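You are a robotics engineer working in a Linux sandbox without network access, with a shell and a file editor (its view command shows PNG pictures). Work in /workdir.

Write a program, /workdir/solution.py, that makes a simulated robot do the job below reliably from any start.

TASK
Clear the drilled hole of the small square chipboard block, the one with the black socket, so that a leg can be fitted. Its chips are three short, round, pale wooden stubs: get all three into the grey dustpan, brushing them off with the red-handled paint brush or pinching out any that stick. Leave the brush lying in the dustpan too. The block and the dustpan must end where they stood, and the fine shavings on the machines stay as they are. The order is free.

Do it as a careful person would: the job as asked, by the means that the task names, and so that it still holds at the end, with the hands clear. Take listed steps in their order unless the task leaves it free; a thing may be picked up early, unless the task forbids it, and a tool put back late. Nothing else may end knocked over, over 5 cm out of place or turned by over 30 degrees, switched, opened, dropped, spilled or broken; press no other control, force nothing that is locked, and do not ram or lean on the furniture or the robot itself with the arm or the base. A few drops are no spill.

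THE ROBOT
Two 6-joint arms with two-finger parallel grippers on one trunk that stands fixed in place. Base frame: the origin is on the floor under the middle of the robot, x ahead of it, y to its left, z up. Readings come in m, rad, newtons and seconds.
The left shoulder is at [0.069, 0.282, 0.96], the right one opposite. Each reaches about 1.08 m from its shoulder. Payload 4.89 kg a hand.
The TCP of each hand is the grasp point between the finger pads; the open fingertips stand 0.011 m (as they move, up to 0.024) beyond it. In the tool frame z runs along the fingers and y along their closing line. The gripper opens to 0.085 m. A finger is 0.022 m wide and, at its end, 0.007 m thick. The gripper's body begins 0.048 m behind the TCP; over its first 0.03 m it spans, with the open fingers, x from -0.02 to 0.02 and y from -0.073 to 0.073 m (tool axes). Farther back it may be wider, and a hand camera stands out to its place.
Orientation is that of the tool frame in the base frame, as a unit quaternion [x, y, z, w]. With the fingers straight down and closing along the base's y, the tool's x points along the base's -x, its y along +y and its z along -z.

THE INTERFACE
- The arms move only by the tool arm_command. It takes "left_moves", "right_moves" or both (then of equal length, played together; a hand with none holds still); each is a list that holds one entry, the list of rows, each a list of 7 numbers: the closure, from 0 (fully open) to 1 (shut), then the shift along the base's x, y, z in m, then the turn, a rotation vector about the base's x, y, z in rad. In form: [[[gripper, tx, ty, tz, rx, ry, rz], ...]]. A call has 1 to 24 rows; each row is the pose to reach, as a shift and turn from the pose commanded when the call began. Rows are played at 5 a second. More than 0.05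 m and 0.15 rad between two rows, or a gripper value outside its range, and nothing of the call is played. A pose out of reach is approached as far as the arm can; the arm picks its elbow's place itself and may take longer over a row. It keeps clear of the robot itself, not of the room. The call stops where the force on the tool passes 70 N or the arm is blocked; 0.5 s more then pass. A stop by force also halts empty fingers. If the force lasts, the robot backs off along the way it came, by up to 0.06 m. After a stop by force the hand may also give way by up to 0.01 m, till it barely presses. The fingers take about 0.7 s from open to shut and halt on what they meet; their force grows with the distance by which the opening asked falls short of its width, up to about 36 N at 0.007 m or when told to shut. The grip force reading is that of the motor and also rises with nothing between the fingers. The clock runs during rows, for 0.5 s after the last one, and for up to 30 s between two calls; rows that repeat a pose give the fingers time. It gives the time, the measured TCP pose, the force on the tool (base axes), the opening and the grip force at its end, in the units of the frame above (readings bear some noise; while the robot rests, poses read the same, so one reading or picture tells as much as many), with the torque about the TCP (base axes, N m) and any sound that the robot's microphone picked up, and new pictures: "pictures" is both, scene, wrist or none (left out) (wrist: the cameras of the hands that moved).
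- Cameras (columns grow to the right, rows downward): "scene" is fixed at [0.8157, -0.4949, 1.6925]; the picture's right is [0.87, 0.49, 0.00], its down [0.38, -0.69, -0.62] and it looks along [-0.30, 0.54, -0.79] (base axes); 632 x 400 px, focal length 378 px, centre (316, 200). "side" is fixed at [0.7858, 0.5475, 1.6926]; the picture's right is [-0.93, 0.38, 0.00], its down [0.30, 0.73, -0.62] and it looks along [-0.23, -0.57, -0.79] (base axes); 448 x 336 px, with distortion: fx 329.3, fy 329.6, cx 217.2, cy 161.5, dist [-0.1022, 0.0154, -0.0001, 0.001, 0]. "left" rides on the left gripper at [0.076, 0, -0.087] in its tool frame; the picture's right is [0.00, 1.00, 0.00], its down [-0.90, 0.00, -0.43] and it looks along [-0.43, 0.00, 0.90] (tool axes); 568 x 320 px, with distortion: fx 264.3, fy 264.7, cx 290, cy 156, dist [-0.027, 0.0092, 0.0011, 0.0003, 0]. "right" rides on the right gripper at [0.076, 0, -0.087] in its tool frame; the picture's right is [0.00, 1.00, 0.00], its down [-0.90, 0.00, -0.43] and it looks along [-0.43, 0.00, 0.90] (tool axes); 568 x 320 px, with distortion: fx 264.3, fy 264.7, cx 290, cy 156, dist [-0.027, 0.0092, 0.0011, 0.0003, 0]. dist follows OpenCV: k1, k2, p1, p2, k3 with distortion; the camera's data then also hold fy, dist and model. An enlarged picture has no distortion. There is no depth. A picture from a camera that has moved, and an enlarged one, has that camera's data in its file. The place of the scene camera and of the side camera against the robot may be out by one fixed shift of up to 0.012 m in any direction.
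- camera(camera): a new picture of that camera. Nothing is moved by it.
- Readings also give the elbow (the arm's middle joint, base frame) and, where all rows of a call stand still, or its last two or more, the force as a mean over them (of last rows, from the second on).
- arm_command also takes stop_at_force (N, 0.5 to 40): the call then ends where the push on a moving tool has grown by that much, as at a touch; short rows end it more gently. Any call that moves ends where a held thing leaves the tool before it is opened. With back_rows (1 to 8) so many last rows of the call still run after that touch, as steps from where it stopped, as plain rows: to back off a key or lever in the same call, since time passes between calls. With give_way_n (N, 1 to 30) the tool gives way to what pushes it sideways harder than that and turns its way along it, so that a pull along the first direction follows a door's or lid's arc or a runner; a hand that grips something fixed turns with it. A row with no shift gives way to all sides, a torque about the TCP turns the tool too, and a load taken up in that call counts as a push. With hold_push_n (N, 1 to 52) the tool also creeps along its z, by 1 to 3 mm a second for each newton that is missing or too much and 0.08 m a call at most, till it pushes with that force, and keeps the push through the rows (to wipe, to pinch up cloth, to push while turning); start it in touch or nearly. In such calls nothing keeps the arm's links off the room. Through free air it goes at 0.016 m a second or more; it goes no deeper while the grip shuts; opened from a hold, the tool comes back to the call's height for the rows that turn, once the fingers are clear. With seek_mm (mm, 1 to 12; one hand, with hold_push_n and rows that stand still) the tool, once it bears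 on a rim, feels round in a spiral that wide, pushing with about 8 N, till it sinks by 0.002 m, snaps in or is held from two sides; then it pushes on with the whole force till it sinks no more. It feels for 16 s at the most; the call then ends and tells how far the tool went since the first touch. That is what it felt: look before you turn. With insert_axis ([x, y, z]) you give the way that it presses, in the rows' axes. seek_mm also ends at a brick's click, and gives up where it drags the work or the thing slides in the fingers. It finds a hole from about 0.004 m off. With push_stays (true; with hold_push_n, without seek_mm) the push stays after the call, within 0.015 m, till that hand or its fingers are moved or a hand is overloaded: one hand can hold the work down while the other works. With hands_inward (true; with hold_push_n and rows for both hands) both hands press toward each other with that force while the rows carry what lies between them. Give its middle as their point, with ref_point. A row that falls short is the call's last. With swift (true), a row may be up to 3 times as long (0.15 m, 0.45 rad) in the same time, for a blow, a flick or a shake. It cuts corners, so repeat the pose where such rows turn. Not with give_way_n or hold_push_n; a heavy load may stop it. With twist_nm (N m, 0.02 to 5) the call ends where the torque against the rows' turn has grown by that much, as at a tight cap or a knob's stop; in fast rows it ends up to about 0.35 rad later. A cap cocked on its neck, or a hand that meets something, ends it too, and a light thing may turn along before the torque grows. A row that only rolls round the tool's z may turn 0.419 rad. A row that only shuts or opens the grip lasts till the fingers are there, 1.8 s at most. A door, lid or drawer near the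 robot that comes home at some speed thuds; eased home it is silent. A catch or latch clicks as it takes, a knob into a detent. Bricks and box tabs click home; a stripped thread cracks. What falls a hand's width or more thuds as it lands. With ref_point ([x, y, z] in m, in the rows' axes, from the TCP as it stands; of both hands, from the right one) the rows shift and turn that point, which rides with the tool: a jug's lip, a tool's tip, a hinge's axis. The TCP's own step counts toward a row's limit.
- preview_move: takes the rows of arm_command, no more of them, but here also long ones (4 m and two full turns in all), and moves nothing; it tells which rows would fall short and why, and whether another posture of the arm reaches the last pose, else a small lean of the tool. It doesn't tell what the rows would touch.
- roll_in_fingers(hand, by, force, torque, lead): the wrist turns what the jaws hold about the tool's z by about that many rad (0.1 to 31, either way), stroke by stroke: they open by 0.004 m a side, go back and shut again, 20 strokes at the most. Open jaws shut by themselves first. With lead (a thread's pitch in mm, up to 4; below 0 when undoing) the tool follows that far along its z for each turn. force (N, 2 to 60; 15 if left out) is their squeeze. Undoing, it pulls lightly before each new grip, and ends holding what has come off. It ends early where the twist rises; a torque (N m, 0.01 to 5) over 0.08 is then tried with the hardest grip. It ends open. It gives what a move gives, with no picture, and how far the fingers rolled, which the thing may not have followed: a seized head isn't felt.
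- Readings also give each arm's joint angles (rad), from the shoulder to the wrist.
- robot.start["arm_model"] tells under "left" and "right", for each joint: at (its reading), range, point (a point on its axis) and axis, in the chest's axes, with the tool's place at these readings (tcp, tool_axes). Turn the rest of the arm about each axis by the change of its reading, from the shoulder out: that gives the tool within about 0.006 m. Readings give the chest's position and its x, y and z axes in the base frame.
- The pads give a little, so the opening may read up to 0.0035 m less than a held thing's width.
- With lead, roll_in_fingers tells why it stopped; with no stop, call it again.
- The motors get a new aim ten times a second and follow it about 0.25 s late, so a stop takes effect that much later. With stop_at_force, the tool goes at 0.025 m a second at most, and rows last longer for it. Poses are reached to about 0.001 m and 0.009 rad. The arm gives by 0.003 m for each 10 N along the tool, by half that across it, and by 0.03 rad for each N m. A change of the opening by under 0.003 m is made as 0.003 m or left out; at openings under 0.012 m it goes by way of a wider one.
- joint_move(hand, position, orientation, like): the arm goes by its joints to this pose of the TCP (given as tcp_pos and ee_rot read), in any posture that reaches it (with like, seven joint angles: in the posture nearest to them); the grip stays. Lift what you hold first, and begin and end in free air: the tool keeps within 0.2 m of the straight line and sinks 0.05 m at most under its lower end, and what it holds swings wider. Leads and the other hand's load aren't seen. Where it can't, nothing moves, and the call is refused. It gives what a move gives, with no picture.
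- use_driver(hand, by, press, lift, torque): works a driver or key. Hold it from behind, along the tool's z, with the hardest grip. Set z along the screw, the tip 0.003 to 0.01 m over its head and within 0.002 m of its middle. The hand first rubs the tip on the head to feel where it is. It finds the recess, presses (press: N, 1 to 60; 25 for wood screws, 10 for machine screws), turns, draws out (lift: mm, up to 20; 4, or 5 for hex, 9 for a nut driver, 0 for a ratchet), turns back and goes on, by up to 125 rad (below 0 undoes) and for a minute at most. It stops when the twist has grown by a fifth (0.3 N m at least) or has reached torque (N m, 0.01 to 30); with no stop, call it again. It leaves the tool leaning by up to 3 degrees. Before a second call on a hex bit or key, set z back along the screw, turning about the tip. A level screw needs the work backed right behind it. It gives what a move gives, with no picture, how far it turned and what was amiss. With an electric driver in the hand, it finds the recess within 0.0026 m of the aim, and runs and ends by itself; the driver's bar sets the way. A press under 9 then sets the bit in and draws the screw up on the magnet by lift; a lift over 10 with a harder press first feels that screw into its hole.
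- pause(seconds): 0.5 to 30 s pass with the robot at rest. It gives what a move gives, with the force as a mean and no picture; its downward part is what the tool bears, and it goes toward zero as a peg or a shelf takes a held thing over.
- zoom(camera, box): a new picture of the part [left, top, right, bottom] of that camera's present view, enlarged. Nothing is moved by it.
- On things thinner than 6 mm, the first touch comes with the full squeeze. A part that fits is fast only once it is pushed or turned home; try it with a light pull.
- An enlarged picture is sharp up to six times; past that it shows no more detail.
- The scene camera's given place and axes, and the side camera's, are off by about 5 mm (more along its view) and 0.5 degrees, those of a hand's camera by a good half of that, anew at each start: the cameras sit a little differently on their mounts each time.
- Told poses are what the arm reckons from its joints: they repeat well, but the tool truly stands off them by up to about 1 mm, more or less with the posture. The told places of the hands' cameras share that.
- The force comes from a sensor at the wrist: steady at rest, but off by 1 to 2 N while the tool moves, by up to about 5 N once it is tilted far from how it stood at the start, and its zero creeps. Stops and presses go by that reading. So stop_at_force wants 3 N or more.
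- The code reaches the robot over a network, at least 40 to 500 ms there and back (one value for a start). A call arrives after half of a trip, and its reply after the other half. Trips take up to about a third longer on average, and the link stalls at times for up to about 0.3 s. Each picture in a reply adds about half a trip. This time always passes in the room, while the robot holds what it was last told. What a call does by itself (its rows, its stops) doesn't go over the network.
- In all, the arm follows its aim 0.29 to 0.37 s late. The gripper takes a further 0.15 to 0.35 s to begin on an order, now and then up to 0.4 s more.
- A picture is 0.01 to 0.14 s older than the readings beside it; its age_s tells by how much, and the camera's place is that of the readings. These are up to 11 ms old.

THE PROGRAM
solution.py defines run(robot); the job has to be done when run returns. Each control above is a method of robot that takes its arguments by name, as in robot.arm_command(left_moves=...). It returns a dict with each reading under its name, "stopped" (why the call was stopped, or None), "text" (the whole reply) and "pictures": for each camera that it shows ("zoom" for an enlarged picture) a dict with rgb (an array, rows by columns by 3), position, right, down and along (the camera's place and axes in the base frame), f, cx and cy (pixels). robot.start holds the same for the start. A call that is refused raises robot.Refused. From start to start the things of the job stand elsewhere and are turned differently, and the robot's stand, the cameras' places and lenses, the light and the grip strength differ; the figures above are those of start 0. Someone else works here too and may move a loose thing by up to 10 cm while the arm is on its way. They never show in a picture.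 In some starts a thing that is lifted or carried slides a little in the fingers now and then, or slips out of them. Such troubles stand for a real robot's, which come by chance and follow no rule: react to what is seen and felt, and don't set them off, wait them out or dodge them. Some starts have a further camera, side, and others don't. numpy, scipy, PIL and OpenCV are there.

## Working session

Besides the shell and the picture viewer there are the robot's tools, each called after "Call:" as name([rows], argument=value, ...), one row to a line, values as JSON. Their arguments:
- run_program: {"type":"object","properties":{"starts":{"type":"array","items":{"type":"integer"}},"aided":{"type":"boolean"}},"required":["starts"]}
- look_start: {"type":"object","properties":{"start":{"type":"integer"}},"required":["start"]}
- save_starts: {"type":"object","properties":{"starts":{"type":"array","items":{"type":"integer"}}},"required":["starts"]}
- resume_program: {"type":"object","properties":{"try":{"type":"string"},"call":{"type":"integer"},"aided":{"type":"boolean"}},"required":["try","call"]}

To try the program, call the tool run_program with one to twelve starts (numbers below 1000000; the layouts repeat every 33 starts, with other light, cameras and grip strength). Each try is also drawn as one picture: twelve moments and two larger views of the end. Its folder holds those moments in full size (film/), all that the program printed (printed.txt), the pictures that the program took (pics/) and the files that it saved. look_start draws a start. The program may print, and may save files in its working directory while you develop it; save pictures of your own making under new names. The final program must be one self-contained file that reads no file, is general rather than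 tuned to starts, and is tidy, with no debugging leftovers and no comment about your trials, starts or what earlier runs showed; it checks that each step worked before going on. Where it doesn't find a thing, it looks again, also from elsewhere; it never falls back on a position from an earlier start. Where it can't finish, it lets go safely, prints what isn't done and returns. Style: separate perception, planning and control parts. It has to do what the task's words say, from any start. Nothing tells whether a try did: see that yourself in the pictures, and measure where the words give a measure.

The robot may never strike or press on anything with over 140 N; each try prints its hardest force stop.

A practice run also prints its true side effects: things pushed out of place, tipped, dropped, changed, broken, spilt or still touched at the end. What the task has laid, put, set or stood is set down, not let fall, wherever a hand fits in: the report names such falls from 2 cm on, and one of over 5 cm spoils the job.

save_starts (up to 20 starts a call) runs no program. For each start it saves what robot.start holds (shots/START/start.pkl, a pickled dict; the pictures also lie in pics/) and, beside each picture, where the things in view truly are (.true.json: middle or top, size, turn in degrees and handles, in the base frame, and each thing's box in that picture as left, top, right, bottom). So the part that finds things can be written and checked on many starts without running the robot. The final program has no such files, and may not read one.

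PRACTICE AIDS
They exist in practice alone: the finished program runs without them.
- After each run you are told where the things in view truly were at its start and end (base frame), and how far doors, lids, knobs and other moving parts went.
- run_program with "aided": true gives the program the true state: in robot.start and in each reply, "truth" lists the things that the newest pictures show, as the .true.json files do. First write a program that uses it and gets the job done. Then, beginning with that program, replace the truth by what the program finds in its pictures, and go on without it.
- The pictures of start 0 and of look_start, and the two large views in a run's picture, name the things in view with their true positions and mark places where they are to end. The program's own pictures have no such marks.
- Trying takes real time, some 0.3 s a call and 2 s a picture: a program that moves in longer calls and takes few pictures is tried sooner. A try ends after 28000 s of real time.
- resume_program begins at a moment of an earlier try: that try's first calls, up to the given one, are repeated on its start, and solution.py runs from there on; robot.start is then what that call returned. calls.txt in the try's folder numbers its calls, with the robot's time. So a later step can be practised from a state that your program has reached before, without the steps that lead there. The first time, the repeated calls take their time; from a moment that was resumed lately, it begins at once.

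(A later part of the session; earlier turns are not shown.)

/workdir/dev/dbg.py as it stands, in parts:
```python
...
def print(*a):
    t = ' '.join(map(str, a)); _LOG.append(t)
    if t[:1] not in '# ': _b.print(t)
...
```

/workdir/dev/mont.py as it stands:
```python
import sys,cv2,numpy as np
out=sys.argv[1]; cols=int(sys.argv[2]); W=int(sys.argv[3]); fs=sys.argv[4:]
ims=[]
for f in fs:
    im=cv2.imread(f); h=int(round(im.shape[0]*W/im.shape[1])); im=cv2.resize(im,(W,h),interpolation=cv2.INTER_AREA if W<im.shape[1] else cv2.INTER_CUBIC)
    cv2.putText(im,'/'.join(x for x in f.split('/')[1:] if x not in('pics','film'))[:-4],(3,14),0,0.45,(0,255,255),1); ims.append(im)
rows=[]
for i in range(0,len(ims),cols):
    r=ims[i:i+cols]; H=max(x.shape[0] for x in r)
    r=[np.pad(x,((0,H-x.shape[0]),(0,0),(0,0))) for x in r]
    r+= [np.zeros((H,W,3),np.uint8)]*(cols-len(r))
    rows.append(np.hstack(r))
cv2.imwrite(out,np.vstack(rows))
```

View /tmp/m2.png

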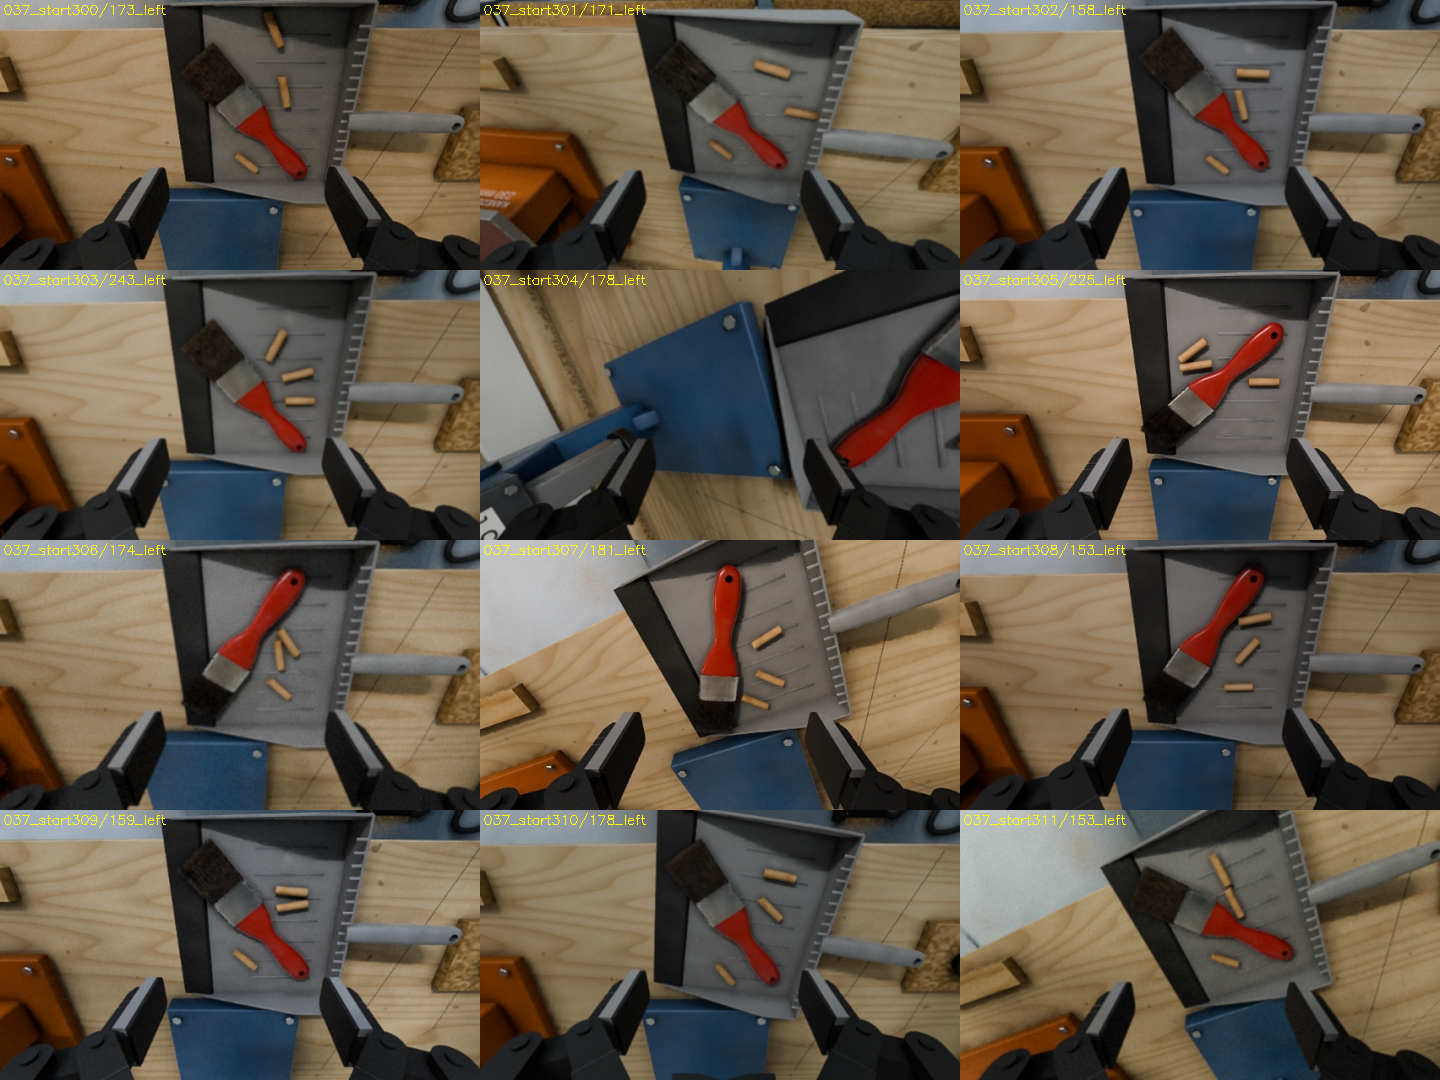

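Call:
run_program(starts=[312,313,314,315,316,317,318,319,320,321,322,323])

```text
start 312: the program ran to its end; ended at 346 s after 149 calls; force stops 0; side effects: none; picture: runs/038_start312/film.png
truly, at the start (base frame, m): wooden dowel middle [0.82, 0.381, 0.939], turned -90.0 degrees; dustpan top [0.77, 0.071, 0.905], turned -90.0 degrees; wooden dowel middle [0.82, 0.341, 0.923], turned -90.0 degrees; wooden dowel middle [0.78, 0.381, 0.923], turned -90.0 degrees; oil brush middle [0.84, -0.17, 0.908], turned 24.0 degrees; leg socket middle [0.82, 0.381, 0.925], slid to 0.0 (shut 0.0, open 0.012); leg block middle [0.82, 0.381, 0.909], turned -90.0 degrees; dustpan middle [0.77, 0.109, 0.932], turned -90.0 degrees
truly, at the end (base frame, m): wooden dowel middle [0.69, 0.086, 0.909], turned -83.0 degrees; dustpan top [0.772, 0.07, 0.905], turned -90.0 degrees; wooden dowel middle [0.773, 0.102, 0.908], turned 90.0 degrees; wooden dowel middle [0.732, 0.124, 0.908], turned 93.0 degrees; oil brush middle [0.771, 0.044, 0.912], turned -139.0 degrees
truly, parts that move: leg socket slides from 0 (shut) to 12 (open) mm: 0 at the start, 0 to 0 on the way, 0 at the end; hinge borer switch turns from 0 (shut) to 50 (open) degrees: -0 at the start, -0 to -0 on the way, -0 at the end; cup bit turns from 0 (shut) to 360 (open) degrees: 0 at the start, 0 to 0 on the way, 0 at the end; hinge borer head slides from 0 (shut) to 75 (open) mm: -0 at the start, -0 to -0 on the way, -0 at the end; arbor press ram slides from 0 (shut) to 68 (open) mm: -0 at the start, -0 to -0 on the way, -0 at the end; sanding disc turns from 0 (shut) to 360 (open) degrees: 0 at the start, 0 to 0 on the way, 0 at the end; arbor press lever turns from 0 (shut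) to 70 (open) degrees: -0 at the start, -0 to -0 on the way, -0 at the end; disc sander switch turns from 0 (shut) to 50 (open) degrees: -0 at the start, -0 to -0 on the way, -0 at the end
Setback: the thing is not where it was seen.
The stubs and the brush lie in the dustpan.

start 313: the program ran to its end; ended at 370 s after 161 calls; force stops 0; side effects: none; picture: runs/038_start313/film.png
truly, at the start (base frame, m): wooden dowel middle [0.82, 0.28, 0.939], turned -90.0 degrees; dustpan top [0.77, -0.03, 0.905], turned -90.0 degrees; wooden dowel middle [0.82, 0.24, 0.923], turned -90.0 degrees; wooden dowel middle [0.78, 0.28, 0.923], turned -90.0 degrees; oil brush middle [0.804, -0.233, 0.908], turned -3.0 degrees; dustpan middle [0.77, 0.008, 0.932], turned -90.0 degrees; pine filler strip middle [0.715, -0.44, 0.909], turned -93.0 degrees
truly, at the end (base frame, m): wooden dowel middle [0.714, 0.003, 0.908], turned -103.0 degrees; dustpan top [0.77, -0.03, 0.905], turned -90.0 degrees; wooden dowel middle [0.771, -0.025, 0.909], turned 1.0 degrees; wooden dowel middle [0.853, -0.024, 0.909], turned 1.0 degrees; oil brush middle [0.78, -0.077, 0.913], turned -26.0 degrees; pine filler strip middle [0.715, -0.44, 0.909], turned -93.0 degrees
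truly, parts that move: leg socket slides from 0 (shut) to 12 (open) mm: 0 at the start, 0 to 0 on the way, 0 at the end; hinge borer switch turns from 0 (shut) to 50 (open) degrees: -0 at the start, -0 to -0 on the way, -0 at the end; arbor press ram slides from 0 (shut) to 68 (open) mm: -0 at the start, -0 to -0 on the way, -0 at the end; cup bit turns from 0 (shut) to 360 (open) degrees: 0 at the start, 0 to 0 on the way, 0 at the end; sanding disc turns from 0 (shut) to 360 (open) degrees: 0 at the start, 0 to 0 on the way, 0 at the end; arbor press lever turns from 0 (shut) to 70 (open) degrees: -0 at the start, -0 to -0 on the way, -0 at the end; disc sander switch turns from 0 (shut) to 50 (open) degrees: -0 at the start, -0 to -0 on the way, -0 at the end
Setback: the left hand lost what it held.
Setback: the left hand lost what it held.
The stubs and the brush lie in the dustpan.

start 314: the program ran to its end; ended at 426 s after 185 calls; force stops 0; side effects: none; picture: runs/038_start314/film.png
truly, at the start (base frame, m): wooden dowel middle [0.77, 0.35, 0.939], turned -90.0 degrees; dustpan top [0.72, 0.04, 0.905], turned -90.0 degrees; wooden dowel middle [0.77, 0.31, 0.923], turned -90.0 degrees; wooden dowel middle [0.73, 0.35, 0.923], turned -90.0 degrees; oil brush middle [0.885, -0.263, 0.908], turned 2.0 degrees; leg socket middle [0.77, 0.35, 0.925], slid to 0.0 (shut 0.0, open 0.012); leg block middle [0.77, 0.35, 0.909], turned -90.0 degrees
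truly, at the end (base frame, m): wooden dowel middle [0.653, 0.038, 0.909], turned 90.0 degrees; dustpan top [0.72, 0.043, 0.905], turned -90.0 degrees; wooden dowel middle [0.695, 0.06, 0.909], turned 91.0 degrees; wooden dowel middle [0.741, 0.07, 0.908], turned 97.0 degrees; oil brush middle [0.74, 0.003, 0.913], turned -139.0 degrees; leg socket middle [0.774, 0.348, 0.925], slid to 0.0 (shut 0.0, open 0.012); leg block middle [0.774, 0.348, 0.909], turned -91.0 degrees
truly, parts that move: leg socket slides from 0 (shut) to 12 (open) mm: 0 at the start, 0 to 0 on the way, 0 at the end; hinge borer switch turns from 0 (shut) to 50 (open) degrees: -0 at the start, -0 to -0 on the way, -0 at the end; hinge borer lever turns from 0 (shut) to 45 (open) degrees: -0 at the start, -0 to -0 on the way, -0 at the end; cup bit turns from 0 (shut) to 360 (open) degrees: 0 at the start, 0 to 0 on the way, 0 at the end; hinge borer head slides from 0 (shut) to 75 (open) mm: -0 at the start, -0 to -0 on the way, -0 at the end; sanding disc turns from 0 (shut) to 360 (open) degrees: 0 at the start, 0 to 0 on the way, 0 at the end; arbor press lever turns from 0 (shut) to 70 (open) degrees: -0 at the start, -0 to -0 on the way, -0 at the end; arbor press ram slides from 0 (shut) to 68 (open) mm: -0 at the start, -0 to -0 on the way, -0 at the end
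The stubs and the brush lie in the dustpan.

start 315: the program ran to its end; ended at 347 s after 150 calls; force stops 0; side effects: none; picture: runs/038_start315/film.png
truly, at the start (base frame, m): wooden dowel middle [0.72, 0.234, 0.939], turned -90.0 degrees; dustpan top [0.67, -0.076, 0.905], turned -90.0 degrees; wooden dowel middle [0.72, 0.194, 0.923], turned -90.0 degrees; wooden dowel middle [0.68, 0.234, 0.923], turned -90.0 degrees; oil brush middle [0.809, -0.299, 0.908], turned 18.0 degrees; leg socket middle [0.72, 0.234, 0.925], slid to 0.0 (shut 0.0, open 0.012); leg block middle [0.72, 0.234, 0.909], turned -90.0 degrees; dustpan middle [0.67, -0.038, 0.932], turned -90.0 degrees
truly, at the end (base frame, m): wooden dowel middle [0.605, -0.058, 0.909], turned 108.0 degrees; dustpan top [0.67, -0.077, 0.905], turned -90.0 degrees; wooden dowel middle [0.723, -0.116, 0.909], turned 47.0 degrees; wooden dowel middle [0.641, -0.06, 0.909], turned 88.0 degrees; oil brush middle [0.668, -0.102, 0.912], turned -138.0 degrees; pine filler strip middle [0.615, -0.486, 0.909], turned -93.0 degrees
truly, parts that move: leg socket slides from 0 (shut) to 12 (open) mm: 0 at the start, 0 to 0 on the way, 0 at the end; hinge borer switch turns from 0 (shut) to 50 (open) degrees: -0 at the start, -0 to -0 on the way, -0 at the end; arbor press ram slides from 0 (shut) to 68 (open) mm: -0 at the start, -0 to -0 on the way, -0 at the end; cup bit turns from 0 (shut) to 360 (open) degrees: 0 at the start, 0 to 0 on the way, 0 at the end; sanding disc turns from 0 (shut) to 360 (open) degrees: 0 at the start, 0 to 0 on the way, 0 at the end; arbor press lever turns from 0 (shut) to 70 (open) degrees: -0 at the start, -0 to -0 on the way, -0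 at the end; disc sander switch turns from 0 (shut) to 50 (open) degrees: -0 at the start, -0 to -0 on the way, -0 at the end
Setback: the thing is not where it was seen.
The stubs and the brush lie in the dustpan.

start 316: the program ran to its end; ended at 314 s after 132 calls; force stops 0; side effects: none; picture: runs/038_start316/film.png
truly, at the start (base frame, m): wooden dowel middle [0.77, 0.382, 0.939], turned -90.0 degrees; dustpan top [0.72, 0.072, 0.905], turned -90.0 degrees; wooden dowel middle [0.77, 0.342, 0.923], turned -90.0 degrees; wooden dowel middle [0.73, 0.382, 0.923], turned -90.0 degrees; oil brush middle [0.842, -0.175, 0.908], turned 157.0 degrees; leg socket middle [0.77, 0.382, 0.925], slid to 0.0 (shut 0.0, open 0.012); leg block middle [0.77, 0.382, 0.909], turned -90.0 degrees
truly, at the end (base frame, m): wooden dowel middle [0.68, 0.092, 0.909], turned -107.0 degrees; dustpan top [0.719, 0.073, 0.905], turned -89.0 degrees; wooden dowel middle [0.773, 0.034, 0.909], turned 47.0 degrees; wooden dowel middle [0.707, 0.12, 0.908], turned 100.0 degrees; oil brush middle [0.718, 0.047, 0.912], turned -139.0 degrees; leg socket middle [0.77, 0.382, 0.925], slid to 0.0 (shut 0.0, open 0.012); leg block middle [0.77, 0.382, 0.909], turned -90.0 degrees
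truly, parts that move: leg socket slides from 0 (shut) to 12 (open) mm: 0 at the start, 0 to 0 on the way, 0 at the end; hinge borer switch turns from 0 (shut) to 50 (open) degrees: -0 at the start, -0 to -0 on the way, -0 at the end; cup bit turns from 0 (shut) to 360 (open) degrees: 0 at the start, 0 to 0 on the way, 0 at the end; hinge borer head slides from 0 (shut) to 75 (open) mm: -0 at the start, -0 to -0 on the way, -0 at the end; arbor press ram slides from 0 (shut) to 68 (open) mm: -0 at the start, -0 to -0 on the way, -0 at the end; sanding disc turns from 0 (shut) to 360 (open) degrees: 0 at the start, 0 to 0 on the way, 0 at the end; arbor press lever turns from 0 (shut) to 70 (open) degrees: -0 at the start, -0 to -0 on the way, -0 at the end; disc sander switch turns from 0 (shut) to 50 (open) degrees: -0 at the start, -0 to -0 on the way, -0 at the end
The stubs and the brush lie in the dustpan.

start 317: the program ran to its end; ended at 464 s after 174 calls; force stops 0; side effects: none; picture: runs/038_start317/film.png
truly, at the start (base frame, m): wooden dowel middle [0.72, 0.308, 0.939], turned -90.0 degrees; dustpan top [0.67, -0.002, 0.905], turned -90.0 degrees; wooden dowel middle [0.72, 0.268, 0.923], turned -90.0 degrees; wooden dowel middle [0.68, 0.308, 0.923], turned -90.0 degrees; oil brush middle [0.857, -0.201, 0.908], turned 2.0 degrees; dustpan middle [0.67, 0.036, 0.932], turned -90.0 degrees; pine filler strip middle [0.615, -0.412, 0.909], turned -93.0 degrees; arbor press ram middle [0.93, -0.05, 1.102], slid to -0.0 (shut 0.0, open 0.068); leg socket middle [0.72, 0.308, 0.925], slid to 0.0 (shut 0.0, open 0.012); arbor press lever middle [0.911, -0.104, 1.315], turned to -0.0 degrees (shut 0.0, open 70.0); leg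 block middle [0.72, 0.308, 0.909], turned -90.0 degrees
truly, at the end (base frame, m): wooden dowel middle [0.566, 0.045, 0.908], turned 87.0 degrees; dustpan top [0.671, -0.004, 0.905], turned -90.0 degrees; wooden dowel middle [0.671, 0.031, 0.908], turned 90.0 degrees; wooden dowel middle [0.63, 0.02, 0.908], turned 76.0 degrees; oil brush middle [0.669, -0.03, 0.912], turned -139.0 degrees; pine filler strip middle [0.615, -0.412, 0.909], turned -93.0 degrees
truly, parts that move: arbor press ram slides from 0 (shut) to 68 (open) mm: -0 at the start, -0 to -0 on the way, -0 at the end; leg socket slides from 0 (shut) to 12 (open) mm: 0 at the start, 0 to 0 on the way, 0 at the end; arbor press lever turns from 0 (shut) to 70 (open) degrees: -0 at the start, -0 to -0 on the way, -0 at the end; hinge borer lever turns from 0 (shut) to 45 (open) degrees: -0 at the start, -0 to -0 on the way, -0 at the end; hinge borer switch turns from 0 (shut) to 50 (open) degrees: -0 at the start, -0 to -0 on the way, -0 at the end; cup bit turns from 0 (shut) to 360 (open) degrees: 0 at the start, 0 to 0 on the way, 0 at the end; hinge borer head slides from 0 (shut) to 75 (open) mm: -0 at the start, -0 to -0 on the way, -0 at the end; sanding disc turns from 0 (shut) to 360 (open) degrees: 0 at the start, 0 to 0 on the way, 0 at the end
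Setback: the right hand lost what it held.
The stubs and the brush lie in the dustpan.

start 318: the program ran to its end; ended at 332 s after 153 calls; force stops 0; side effects: none; picture: runs/038_start318/film.png
truly, at the start (base frame, m): wooden dowel middle [0.82, 0.337, 0.939], turned -90.0 degrees; dustpan top [0.77, 0.027, 0.905], turned -90.0 degrees; wooden dowel middle [0.82, 0.297, 0.923], turned -90.0 degrees; wooden dowel middle [0.78, 0.337, 0.923], turned -90.0 degrees; oil brush middle [0.902, -0.2, 0.908], turned -17.0 degrees; dustpan middle [0.77, 0.065, 0.932], turned -90.0 degrees; leg socket middle [0.82, 0.337, 0.925], slid to 0.0 (shut 0.0, open 0.012); leg block middle [0.82, 0.337, 0.909], turned -90.0 degrees
truly, at the end (base frame, m): wooden dowel middle [0.684, 0.081, 0.908], turned -94.0 degrees; dustpan top [0.77, 0.025, 0.905], turned -90.0 degrees; wooden dowel middle [0.77, 0.059, 0.908], turned 91.0 degrees; wooden dowel middle [0.716, 0.044, 0.908], turned 71.0 degrees; oil brush middle [0.769, -0.001, 0.912], turned -139.0 degrees; pine filler strip middle [0.715, -0.383, 0.909], turned -93.0 degrees
truly, parts that move: leg socket slides from 0 (shut) to 12 (open) mm: 0 at the start, 0 to 0 on the way, 0 at the end; hinge borer switch turns from 0 (shut) to 50 (open) degrees: -0 at the start, -0 to -0 on the way, -0 at the end; cup bit turns from 0 (shut) to 360 (open) degrees: 0 at the start, 0 to 0 on the way, 0 at the end; hinge borer head slides from 0 (shut) to 75 (open) mm: -0 at the start, -0 to -0 on the way, -0 at the end; arbor press ram slides from 0 (shut) to 68 (open) mm: -0 at the start, -0 to -0 on the way, -0 at the end; sanding disc turns from 0 (shut) to 360 (open) degrees: 0 at the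 start, 0 to 0 on the way, 0 at the end; arbor press lever turns from 0 (shut) to 70 (open) degrees: -0 at the start, -0 to -0 on the way, -0 at the end; disc sander switch turns from 0 (shut) to 50 (open) degrees: -0 at the start, -0 to -0 on the way, -0 at the end
Setback: the right hand lost what it held.
The stubs and the brush lie in the dustpan.

start 319: the program ran to its end; ended at 359 s after 158 calls; force stops 0; side effects: none; picture: runs/038_start319/film.png
truly, at the start (base frame, m): wooden dowel middle [0.77, 0.354, 0.939], turned -90.0 degrees; dustpan top [0.72, 0.044, 0.905], turned -90.0 degrees; wooden dowel middle [0.77, 0.314, 0.923], turned -90.0 degrees; wooden dowel middle [0.73, 0.354, 0.923], turned -90.0 degrees; oil brush middle [0.849, -0.21, 0.908], turned -19.0 degrees; dustpan middle [0.72, 0.082, 0.932], turned -90.0 degrees; pine filler strip middle [0.665, -0.366, 0.909], turned -93.0 degrees; leg socket middle [0.77, 0.354, 0.925], slid to 0.0 (shut 0.0, open 0.012)
truly, at the end (base frame, m): wooden dowel middle [0.656, 0.053, 0.909], turned -96.0 degrees; dustpan top [0.72, 0.046, 0.905], turned -90.0 degrees; wooden dowel middle [0.722, 0.078, 0.908], turned 90.0 degrees; wooden dowel middle [0.675, 0.044, 0.909], turned 52.0 degrees; oil brush middle [0.729, 0.02, 0.912], turned -139.0 degrees; pine filler strip middle [0.665, -0.366, 0.909], turned -93.0 degrees
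truly, parts that move: leg socket slides from 0 (shut) to 12 (open) mm: 0 at the start, 0 to 0 on the way, 0 at the end; hinge borer lever turns from 0 (shut) to 45 (open) degrees: -0 at the start, -0 to -0 on the way, -0 at the end; hinge borer switch turns from 0 (shut) to 50 (open) degrees: -0 at the start, -0 to -0 on the way, -0 at the end; cup bit turns from 0 (shut) to 360 (open) degrees: 0 at the start, 0 to 0 on the way, 0 at the end; arbor press ram slides from 0 (shut) to 68 (open) mm: -0 at the start, -0 to -0 on the way, -0 at the end; sanding disc turns from 0 (shut) to 360 (open) degrees: 0 at the start, 0 to 0 on the way, 0 at the end; arbor press lever turns from 0 (shut) to 70 (open) degrees: -0 at the start, -0 to -0 on the way, -0 at the end; disc sander switch turns from 0 (shut) to 50 (open) degrees: -0 at the start, -0 to -0 on the way, -0 at the end
Setback: the left hand lost what it held.
Setback: the left hand lost what it held.
The stubs and the brush lie in the dustpan.

start 320: the program ran to its end; ended at 305 s after 131 calls; force stops 0; side effects: none; picture: runs/038_start320/film.png
truly, at the start (base frame, m): wooden dowel middle [0.72, 0.331, 0.939], turned -90.0 degrees; dustpan top [0.67, 0.021, 0.905], turned -90.0 degrees; wooden dowel middle [0.72, 0.291, 0.923], turned -90.0 degrees; wooden dowel middle [0.68, 0.331, 0.923], turned -90.0 degrees; oil brush middle [0.792, -0.22, 0.908], turned -165.0 degrees; dustpan middle [0.67, 0.059, 0.932], turned -90.0 degrees; leg socket middle [0.72, 0.331, 0.925], slid to 0.0 (shut 0.0, open 0.012); leg block middle [0.72, 0.331, 0.909], turned -90.0 degrees
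truly, at the end (base frame, m): wooden dowel middle [0.672, 0.039, 0.908], turned 153.0 degrees; dustpan top [0.668, 0.019, 0.905], turned -90.0 degrees; wooden dowel middle [0.595, 0.019, 0.909], turned 47.0 degrees; wooden dowel middle [0.646, 0.038, 0.908], turned 90.0 degrees; oil brush middle [0.671, -0.009, 0.912], turned -141.0 degrees; pine filler strip middle [0.615, -0.389, 0.909], turned -93.0 degrees; leg socket middle [0.72, 0.331, 0.925], slid to 0.0 (shut 0.0, open 0.012); leg block middle [0.72, 0.331, 0.909], turned -90.0 degrees
truly, parts that move: leg socket slides from 0 (shut) to 12 (open) mm: 0 at the start, 0 to 0 on the way, 0 at the end; hinge borer switch turns from 0 (shut) to 50 (open) degrees: -0 at the start, -0 to -0 on the way, -0 at the end; hinge borer lever turns from 0 (shut) to 45 (open) degrees: -0 at the start, -0 to -0 on the way, -0 at the end; cup bit turns from 0 (shut) to 360 (open) degrees: 0 at the start, 0 to 0 on the way, 0 at the end; hinge borer head slides from 0 (shut) to 75 (open) mm: -0 at the start, -0 to -0 on the way, -0 at the end; arbor press ram slides from 0 (shut) to 68 (open) mm: -0 at the start, -0 to -0 on the way, -0 at the end; sanding disc turns from 0 (shut) to 360 (open) degrees: 0 at the start, 0 to 0 on the way, 0 at the end; arbor press lever turns from 0 (shut) to 70 (open) degrees: -0 at the start, -0 to -0 on the way, -0 at the end
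The stubs and the brush lie in the dustpan.

start 321: the program ran to its end; ended at 387 s after 186 calls; force stops 0; side effects: oil brush tipped; picture: runs/038_start321/film.png
truly, at the start (base frame, m): wooden dowel middle [0.72, 0.316, 0.939], turned -90.0 degrees; dustpan top [0.67, 0.006, 0.905], turned -90.0 degrees; wooden dowel middle [0.72, 0.276, 0.923], turned -90.0 degrees; wooden dowel middle [0.68, 0.316, 0.923], turned -90.0 degrees; oil brush middle [0.68, -0.219, 0.908], turned -17.0 degrees; leg socket middle [0.72, 0.316, 0.925], slid to 0.0 (shut 0.0, open 0.012); leg block middle [0.72, 0.316, 0.909], turned -90.0 degrees; dustpan middle [0.67, 0.044, 0.932], turned -90.0 degrees; hinge borer switch middle [0.932, 0.45, 0.994], turned to -0.0 degrees (shut 0.0, open 50.0)
truly, at the end (base frame, m): wooden dowel middle [0.625, 0.026, 0.909], turned 114.0 degrees; dustpan top [0.669, 0.012, 0.905], turned -90.0 degrees; wooden dowel middle [0.597, -0.002, 0.909], turned 47.0 degrees; wooden dowel middle [0.69, 0.025, 0.908], turned 94.0 degrees; oil brush middle [0.668, -0.025, 0.912], turned -152.0 degrees; leg socket middle [0.72, 0.316, 0.925], slid to 0.0 (shut 0.0, open 0.012); leg block middle [0.72, 0.316, 0.909], turned -90.0 degrees; pine filler strip middle [0.615, -0.404, 0.909], turned -93.0 degrees
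truly, parts that move: leg socket slides from 0 (shut) to 12 (open) mm: 0 at the start, 0 to 0 on the way, 0 at the end; hinge borer switch turns from 0 (shut) to 50 (open) degrees: -0 at the start, -0 to -0 on the way, -0 at the end; hinge borer head slides from 0 (shut) to 75 (open) mm: -0 at the start, -0 to -0 on the way, -0 at the end; cup bit turns from 0 (shut) to 360 (open) degrees: 0 at the start, 0 to 0 on the way, 0 at the end; sanding disc turns from 0 (shut) to 360 (open) degrees: 0 at the start, 0 to 0 on the way, 0 at the end; disc sander switch turns from 0 (shut) to 50 (open) degrees: -0 at the start, -0 to -0 on the way, -0 at the end; arbor press lever turns from 0 (shut) to 70 (open) degrees: -0 at the start, -0 to -0 on the way, -0 at the end; arbor press ram slides from 0 (shut) to 68 (open) mm: -0 at the start, -0 to -0 on the way, -0 at the end
Setback: the brush has shifted in the fingers.
Setback: the left hand lost what it held.
The stubs and the brush lie in the dustpan.

start 322: the program ran to its end; ended at 340 s after 130 calls; force stops 0; side effects: none; picture: runs/038_start322/film.png
truly, at the start (base frame, m): wooden dowel middle [0.77, 0.392, 0.939], turned -90.0 degrees; dustpan top [0.722, 0.063, 0.905], turned -95.0 degrees; wooden dowel middle [0.77, 0.352, 0.923], turned -90.0 degrees; wooden dowel middle [0.73, 0.392, 0.923], turned -90.0 degrees; oil brush middle [0.871, -0.176, 0.908], turned -4.0 degrees; leg socket middle [0.77, 0.392, 0.925], slid to 0.0 (shut 0.0, open 0.012); leg block middle [0.77, 0.392, 0.909], turned -90.0 degrees; dustpan middle [0.725, 0.1, 0.932], turned -95.0 degrees
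truly, at the end (base frame, m): wooden dowel middle [0.666, 0.131, 0.908], turned 130.0 degrees; dustpan top [0.721, 0.064, 0.905], turned -95.0 degrees; wooden dowel middle [0.724, 0.097, 0.908], turned 85.0 degrees; wooden dowel middle [0.689, 0.077, 0.909], turned 85.0 degrees; oil brush middle [0.715, 0.036, 0.912], turned -145.0 degrees; leg socket middle [0.77, 0.392, 0.925], slid to 0.0 (shut 0.0, open 0.012); leg block middle [0.77, 0.392, 0.909], turned -90.0 degrees
truly, parts that move: leg socket slides from 0 (shut) to 12 (open) mm: 0 at the start, 0 to 0 on the way, 0 at the end; hinge borer switch turns from 0 (shut) to 50 (open) degrees: -0 at the start, -0 to -0 on the way, -0 at the end; cup bit turns from 0 (shut) to 360 (open) degrees: 0 at the start, 0 to 0 on the way, 0 at the end; hinge borer head slides from 0 (shut) to 75 (open) mm: -0 at the start, -0 to -0 on the way, -0 at the end; arbor press ram slides from 0 (shut) to 68 (open) mm: -0 at the start, -0 to -0 on the way, -0 at the end; sanding disc turns from 0 (shut) to 360 (open) degrees: 0 at the start, 0 to 0 on the way, 0 at the end; arbor press lever turns from 0 (shut) to 70 (open) degrees: -0 at the start, -0 to -0 on the way, -0 at the end; disc sander switch turns from 0 (shut) to 50 (open) degrees: -0 at the start, -0 to -0 on the way, -0 at the end
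The stubs and the brush lie in the dustpan.

start 323: the program ran to its end; ended at 398 s after 148 calls; force stops 0; side effects: none; picture: runs/038_start323/film.png
truly, at the start (base frame, m): wooden dowel middle [0.82, 0.327, 0.939], turned -90.0 degrees; dustpan top [0.77, 0.017, 0.905], turned -90.0 degrees; wooden dowel middle [0.82, 0.287, 0.923], turned -90.0 degrees; wooden dowel middle [0.78, 0.327, 0.923], turned -90.0 degrees; oil brush middle [0.783, -0.203, 0.908], turned 159.0 degrees
truly, at the end (base frame, m): wooden dowel middle [0.691, 0.032, 0.908], turned 91.0 degrees; dustpan top [0.768, 0.016, 0.905], turned -90.0 degrees; wooden dowel middle [0.853, -0.01, 0.909], turned 45.0 degrees; wooden dowel middle [0.739, 0.032, 0.909], turned 63.0 degrees; oil brush middle [0.771, -0.011, 0.912], turned -137.0 degrees
truly, parts that move: leg socket slides from 0 (shut) to 12 (open) mm: 0 at the start, 0 to 0 on the way, 0 at the end; hinge borer switch turns from 0 (shut) to 50 (open) degrees: -0 at the start, -0 to -0 on the way, -0 at the end; cup bit turns from 0 (shut) to 360 (open) degrees: 0 at the start, 0 to 0 on the way, 0 at the end; hinge borer head slides from 0 (shut) to 75 (open) mm: -0 at the start, -0 to -0 on the way, -0 at the end; arbor press ram slides from 0 (shut) to 68 (open) mm: -0 at the start, -0 to -0 on the way, -0 at the end; sanding disc turns from 0 (shut) to 360 (open) degrees: 0 at the start, 0 to 0 on the way, 0 at the end; arbor press lever turns from 0 (shut) to 70 (open) degrees: -0 at the start, -0 to -0 on the way, -0 at the end; disc sander switch turns from 0 (shut) to 50 (open) degrees: -0 at the start, -0 to -0 on the way, -0 at the end
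Setback: the thing is not where it was seen.
The stubs and the brush lie in the dustpan.
```

```bash
cd /workdir; sed -n 60,125p runs/038_start321/calls.txt | cut -c1-170; ls runs/038_start321/pics | grep png | tr '\n' ' '
```

```text
60 120.2 s camera
61 122.8 s arm_command
62 122.8 s camera
63 130.6 s arm_command
64 132.7 s arm_command
65 132.8 s camera
66 135.2 s arm_command
67 137.3 s arm_command
68 140.5 s arm_command
69 142.5 s arm_command
70 146.2 s arm_command
71 147.7 s arm_command
72 148.8 s arm_command
73 149.6 s arm_command
74 150.8 s arm_command
75 152.1 s arm_command
76 153.0 s arm_command
77 154.3 s arm_command
78 159.2 s arm_command
79 159.2 s camera
80 161.8 s arm_command
81 161.9 s camera
82 164.5 s arm_command
83 164.5 s camera
84 167.1 s arm_command
85 167.2 s camera
86 175.4 s arm_command
87 179.0 s arm_command
88 179.1 s camera
89 181.4 s arm_command
90 183.6 s arm_command
91 185.2 s arm_command
92 186.0 s arm_command
93 187.9 s arm_command
94 190.4 s arm_command
95 190.5 s camera
96 193.1 s arm_command
97 193.1 s camera
98 195.7 s arm_command
99 195.8 s camera
100 198.4 s arm_command
101 198.4 s camera
102 206.1 s arm_command
103 209.8 s arm_command
104 209.8 s camera
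105 212.2 s arm_command
106 214.1 s arm_command
107 216.0 s arm_command
108 217.4 s arm_command
109 218.9 s arm_command
110 219.8 s arm_command
111 221.2 s arm_command
112 223.7 s arm_command
113 223.8 s camera
114 226.4 s arm_command
115 226.5 s camera
116 229.1 s arm_command
117 229.1 s camera
118 231.7 s arm_command
119 231.8 s camera
120 239.4 s arm_command
121 241.4 s arm_command
122 241.5 s camera
123 243.9 s arm_command
124 246.0 s arm_command
125 249.3 s arm_command
000_left.png 000_right.png 000_scene.png 000_side.png 003_left.png 006_left.png 008_left.png 011_left.png 013_left.png 025_right.png 028_right.png 030_right.png 034_right.png 047_left.png 050_left.png 052_left.png 055_left.png 059_left.png 073_left.png 076_left.png 078_left.png 080_left.png 084_left.png 101_left.png 103_left.png 105_left.png 107_left.png 111_left.png 119_left.png 121_left.png 124_left.png 126_left.png 130_left.png 140_left.png 142_left.png 145_left.png 147_left.png 151_left.png 168_left.png 170_left.png 172_left.png 174_left.png 177_left.png 179_left.png 182_left.png 193_left.png 195_left.png 198_left.png 200_left.png 203_left.png 215_left.png 217_left.png 219_left.png 221_left.png 
```

View /workdir/runs/038_start321/film.png

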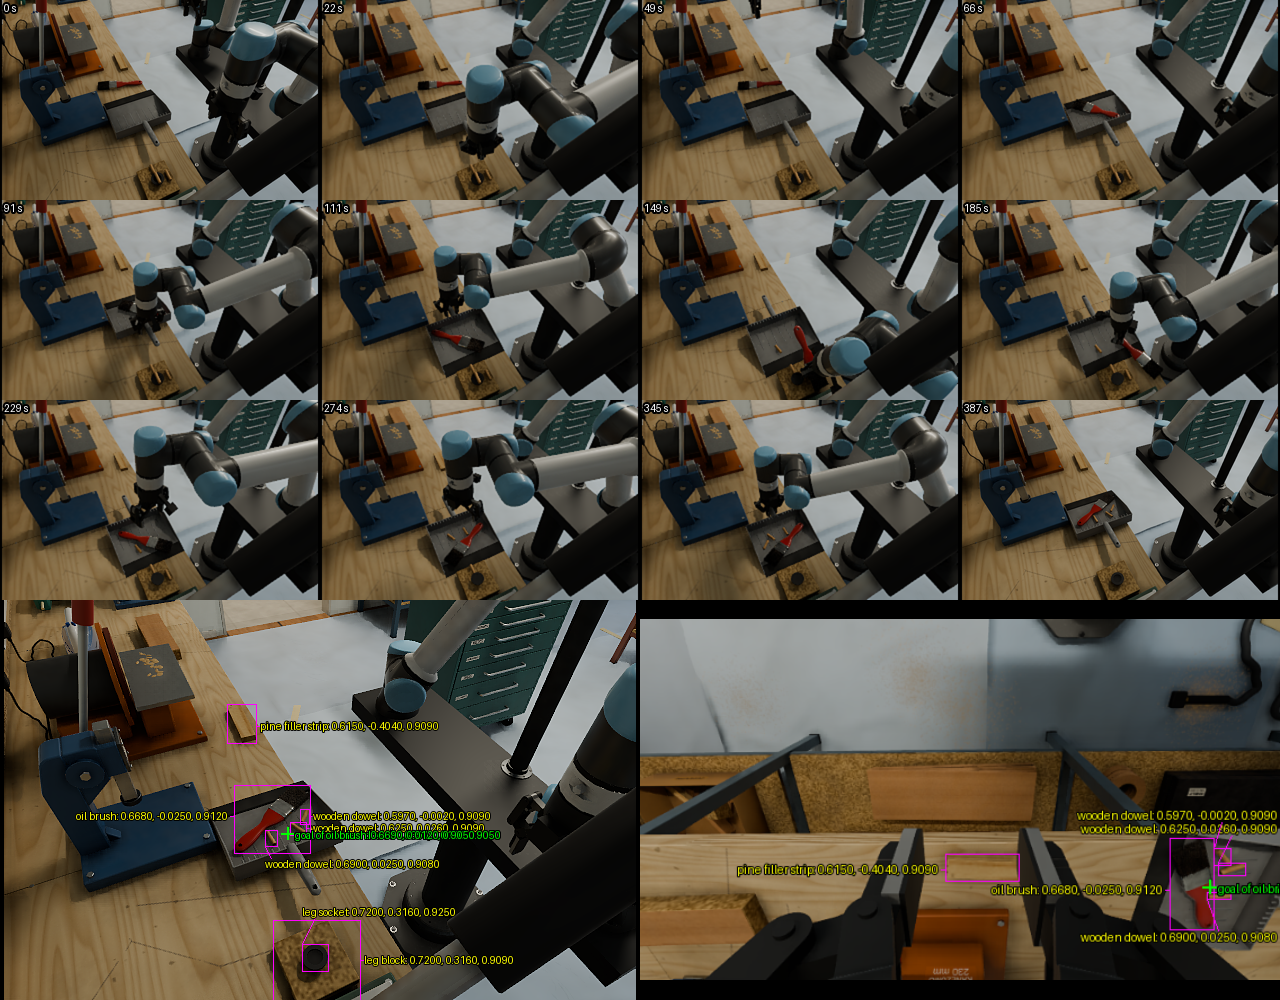

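```bash
cd /workdir; P=runs/038_start321/pics; python3 dev/mont.py /tmp/m3.png 3 480 $P/{076,101,103,107,111,121,130,142,217}_left.png
```

```text
(no output)
```

View /tmp/m3.png

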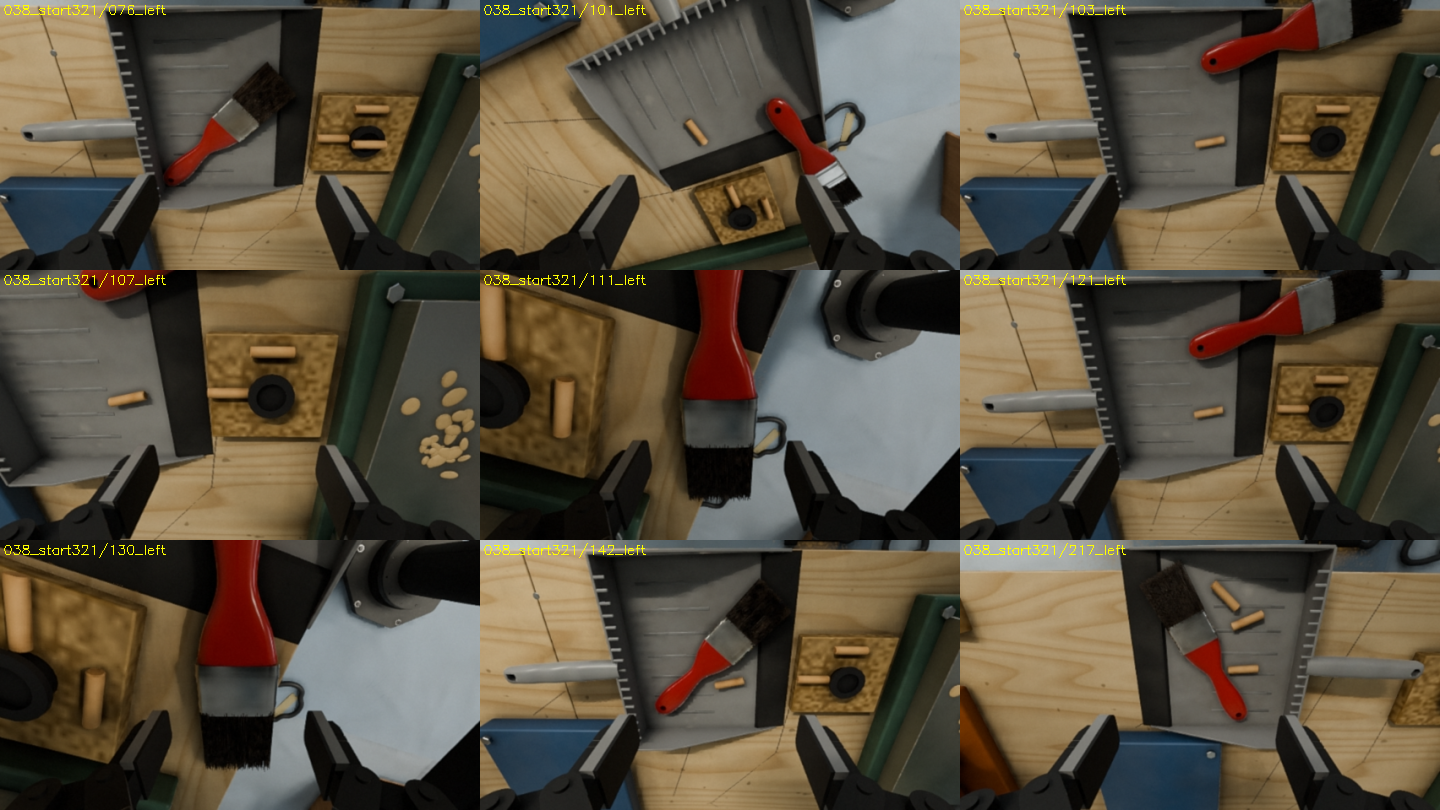

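```bash
cd /workdir; ls runs/038_start321/film; python3 - <<'E'
import cv2,glob
im=cv2.imread(glob.glob('/workdir/runs/038_start321/film/06*')[0]); print(im.shape)
h,w=im.shape[:2]
cv2.imwrite('/tmp/m4.png',cv2.resize(im[h//2:,w//4:3*w//4+40],None,fx=3,fy=3,interpolation=cv2.INTER_CUBIC))
E
grep -l "shifted" runs/*/printed.txt | wc -l; grep -B3 -A8 "shifted" runs/0{27,28,29,30,31,32}*/log.txt | cut -c1-220 | head -80
```

```text
00_0s.png
01_22s.png
02_49s.png
03_66s.png
04_91s.png
05_111s.png
06_149s.png
07_185s.png
08_229s.png
09_274s.png
10_345s.png
11_387s.png
(400, 640, 3)
9
runs/028_start23/log.txt-   shown 0.66 of 0.68
runs/028_start23/log.txt-#66 t153 c0 take left at [29. -0. 25.] open 0.066 w 0.0495 got 0.0513
runs/028_start23/log.txt-#68 t159 c0 tip_error err -4.4
runs/028_start23/log.txt:#70 tip_error FAILED the brush has shifted in the fingers
runs/028_start23/log.txt-    widths [0.0853, 0.0653, 0.0513] short by -0.1
runs/028_start23/log.txt:#70 sweep FAILED the brush has shifted in the fingers
runs/028_start23/log.txt-    widths [0.0853, 0.0653, 0.0513] short by -0.1
runs/028_start23/log.txt:Setback: the brush has shifted in the fingers.
runs/028_start23/log.txt-#75 t173 c0 put (688 181 961 y-140 p-160)
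runs/028_start23/log.txt-#86 t192 c5 inspect pan (657 94 900 y-90) T(657 97 932 y90 t0) brush (667 164 905 y39) T(667 165 913 y40 t4) block (722 331 900 y-0) T(720 331 909 y-90 t0)
runs/028_start23/log.txt-      (750 131 910 y40)(720 289 923 y89)(680 329 923 y90) T(751 131 909 y-139 t45)(720 291 923 y-90 t0)(680 331 923 y-90 t0)
runs/028_start23/log.txt-   shown 0.66 of 0.67
runs/028_start23/log.txt-#91 t210 c0 take left at [29. -0. 25.] open 0.066 w 0.0495 got 0.0513
runs/028_start23/log.txt-#93 t215 c0 tip_error err -1.7
runs/028_start23/log.txt-#100 t230 c0 put (679 179 961 y-140 p-160)
runs/028_start23/log.txt-#100 t230 c1 sweep 
```

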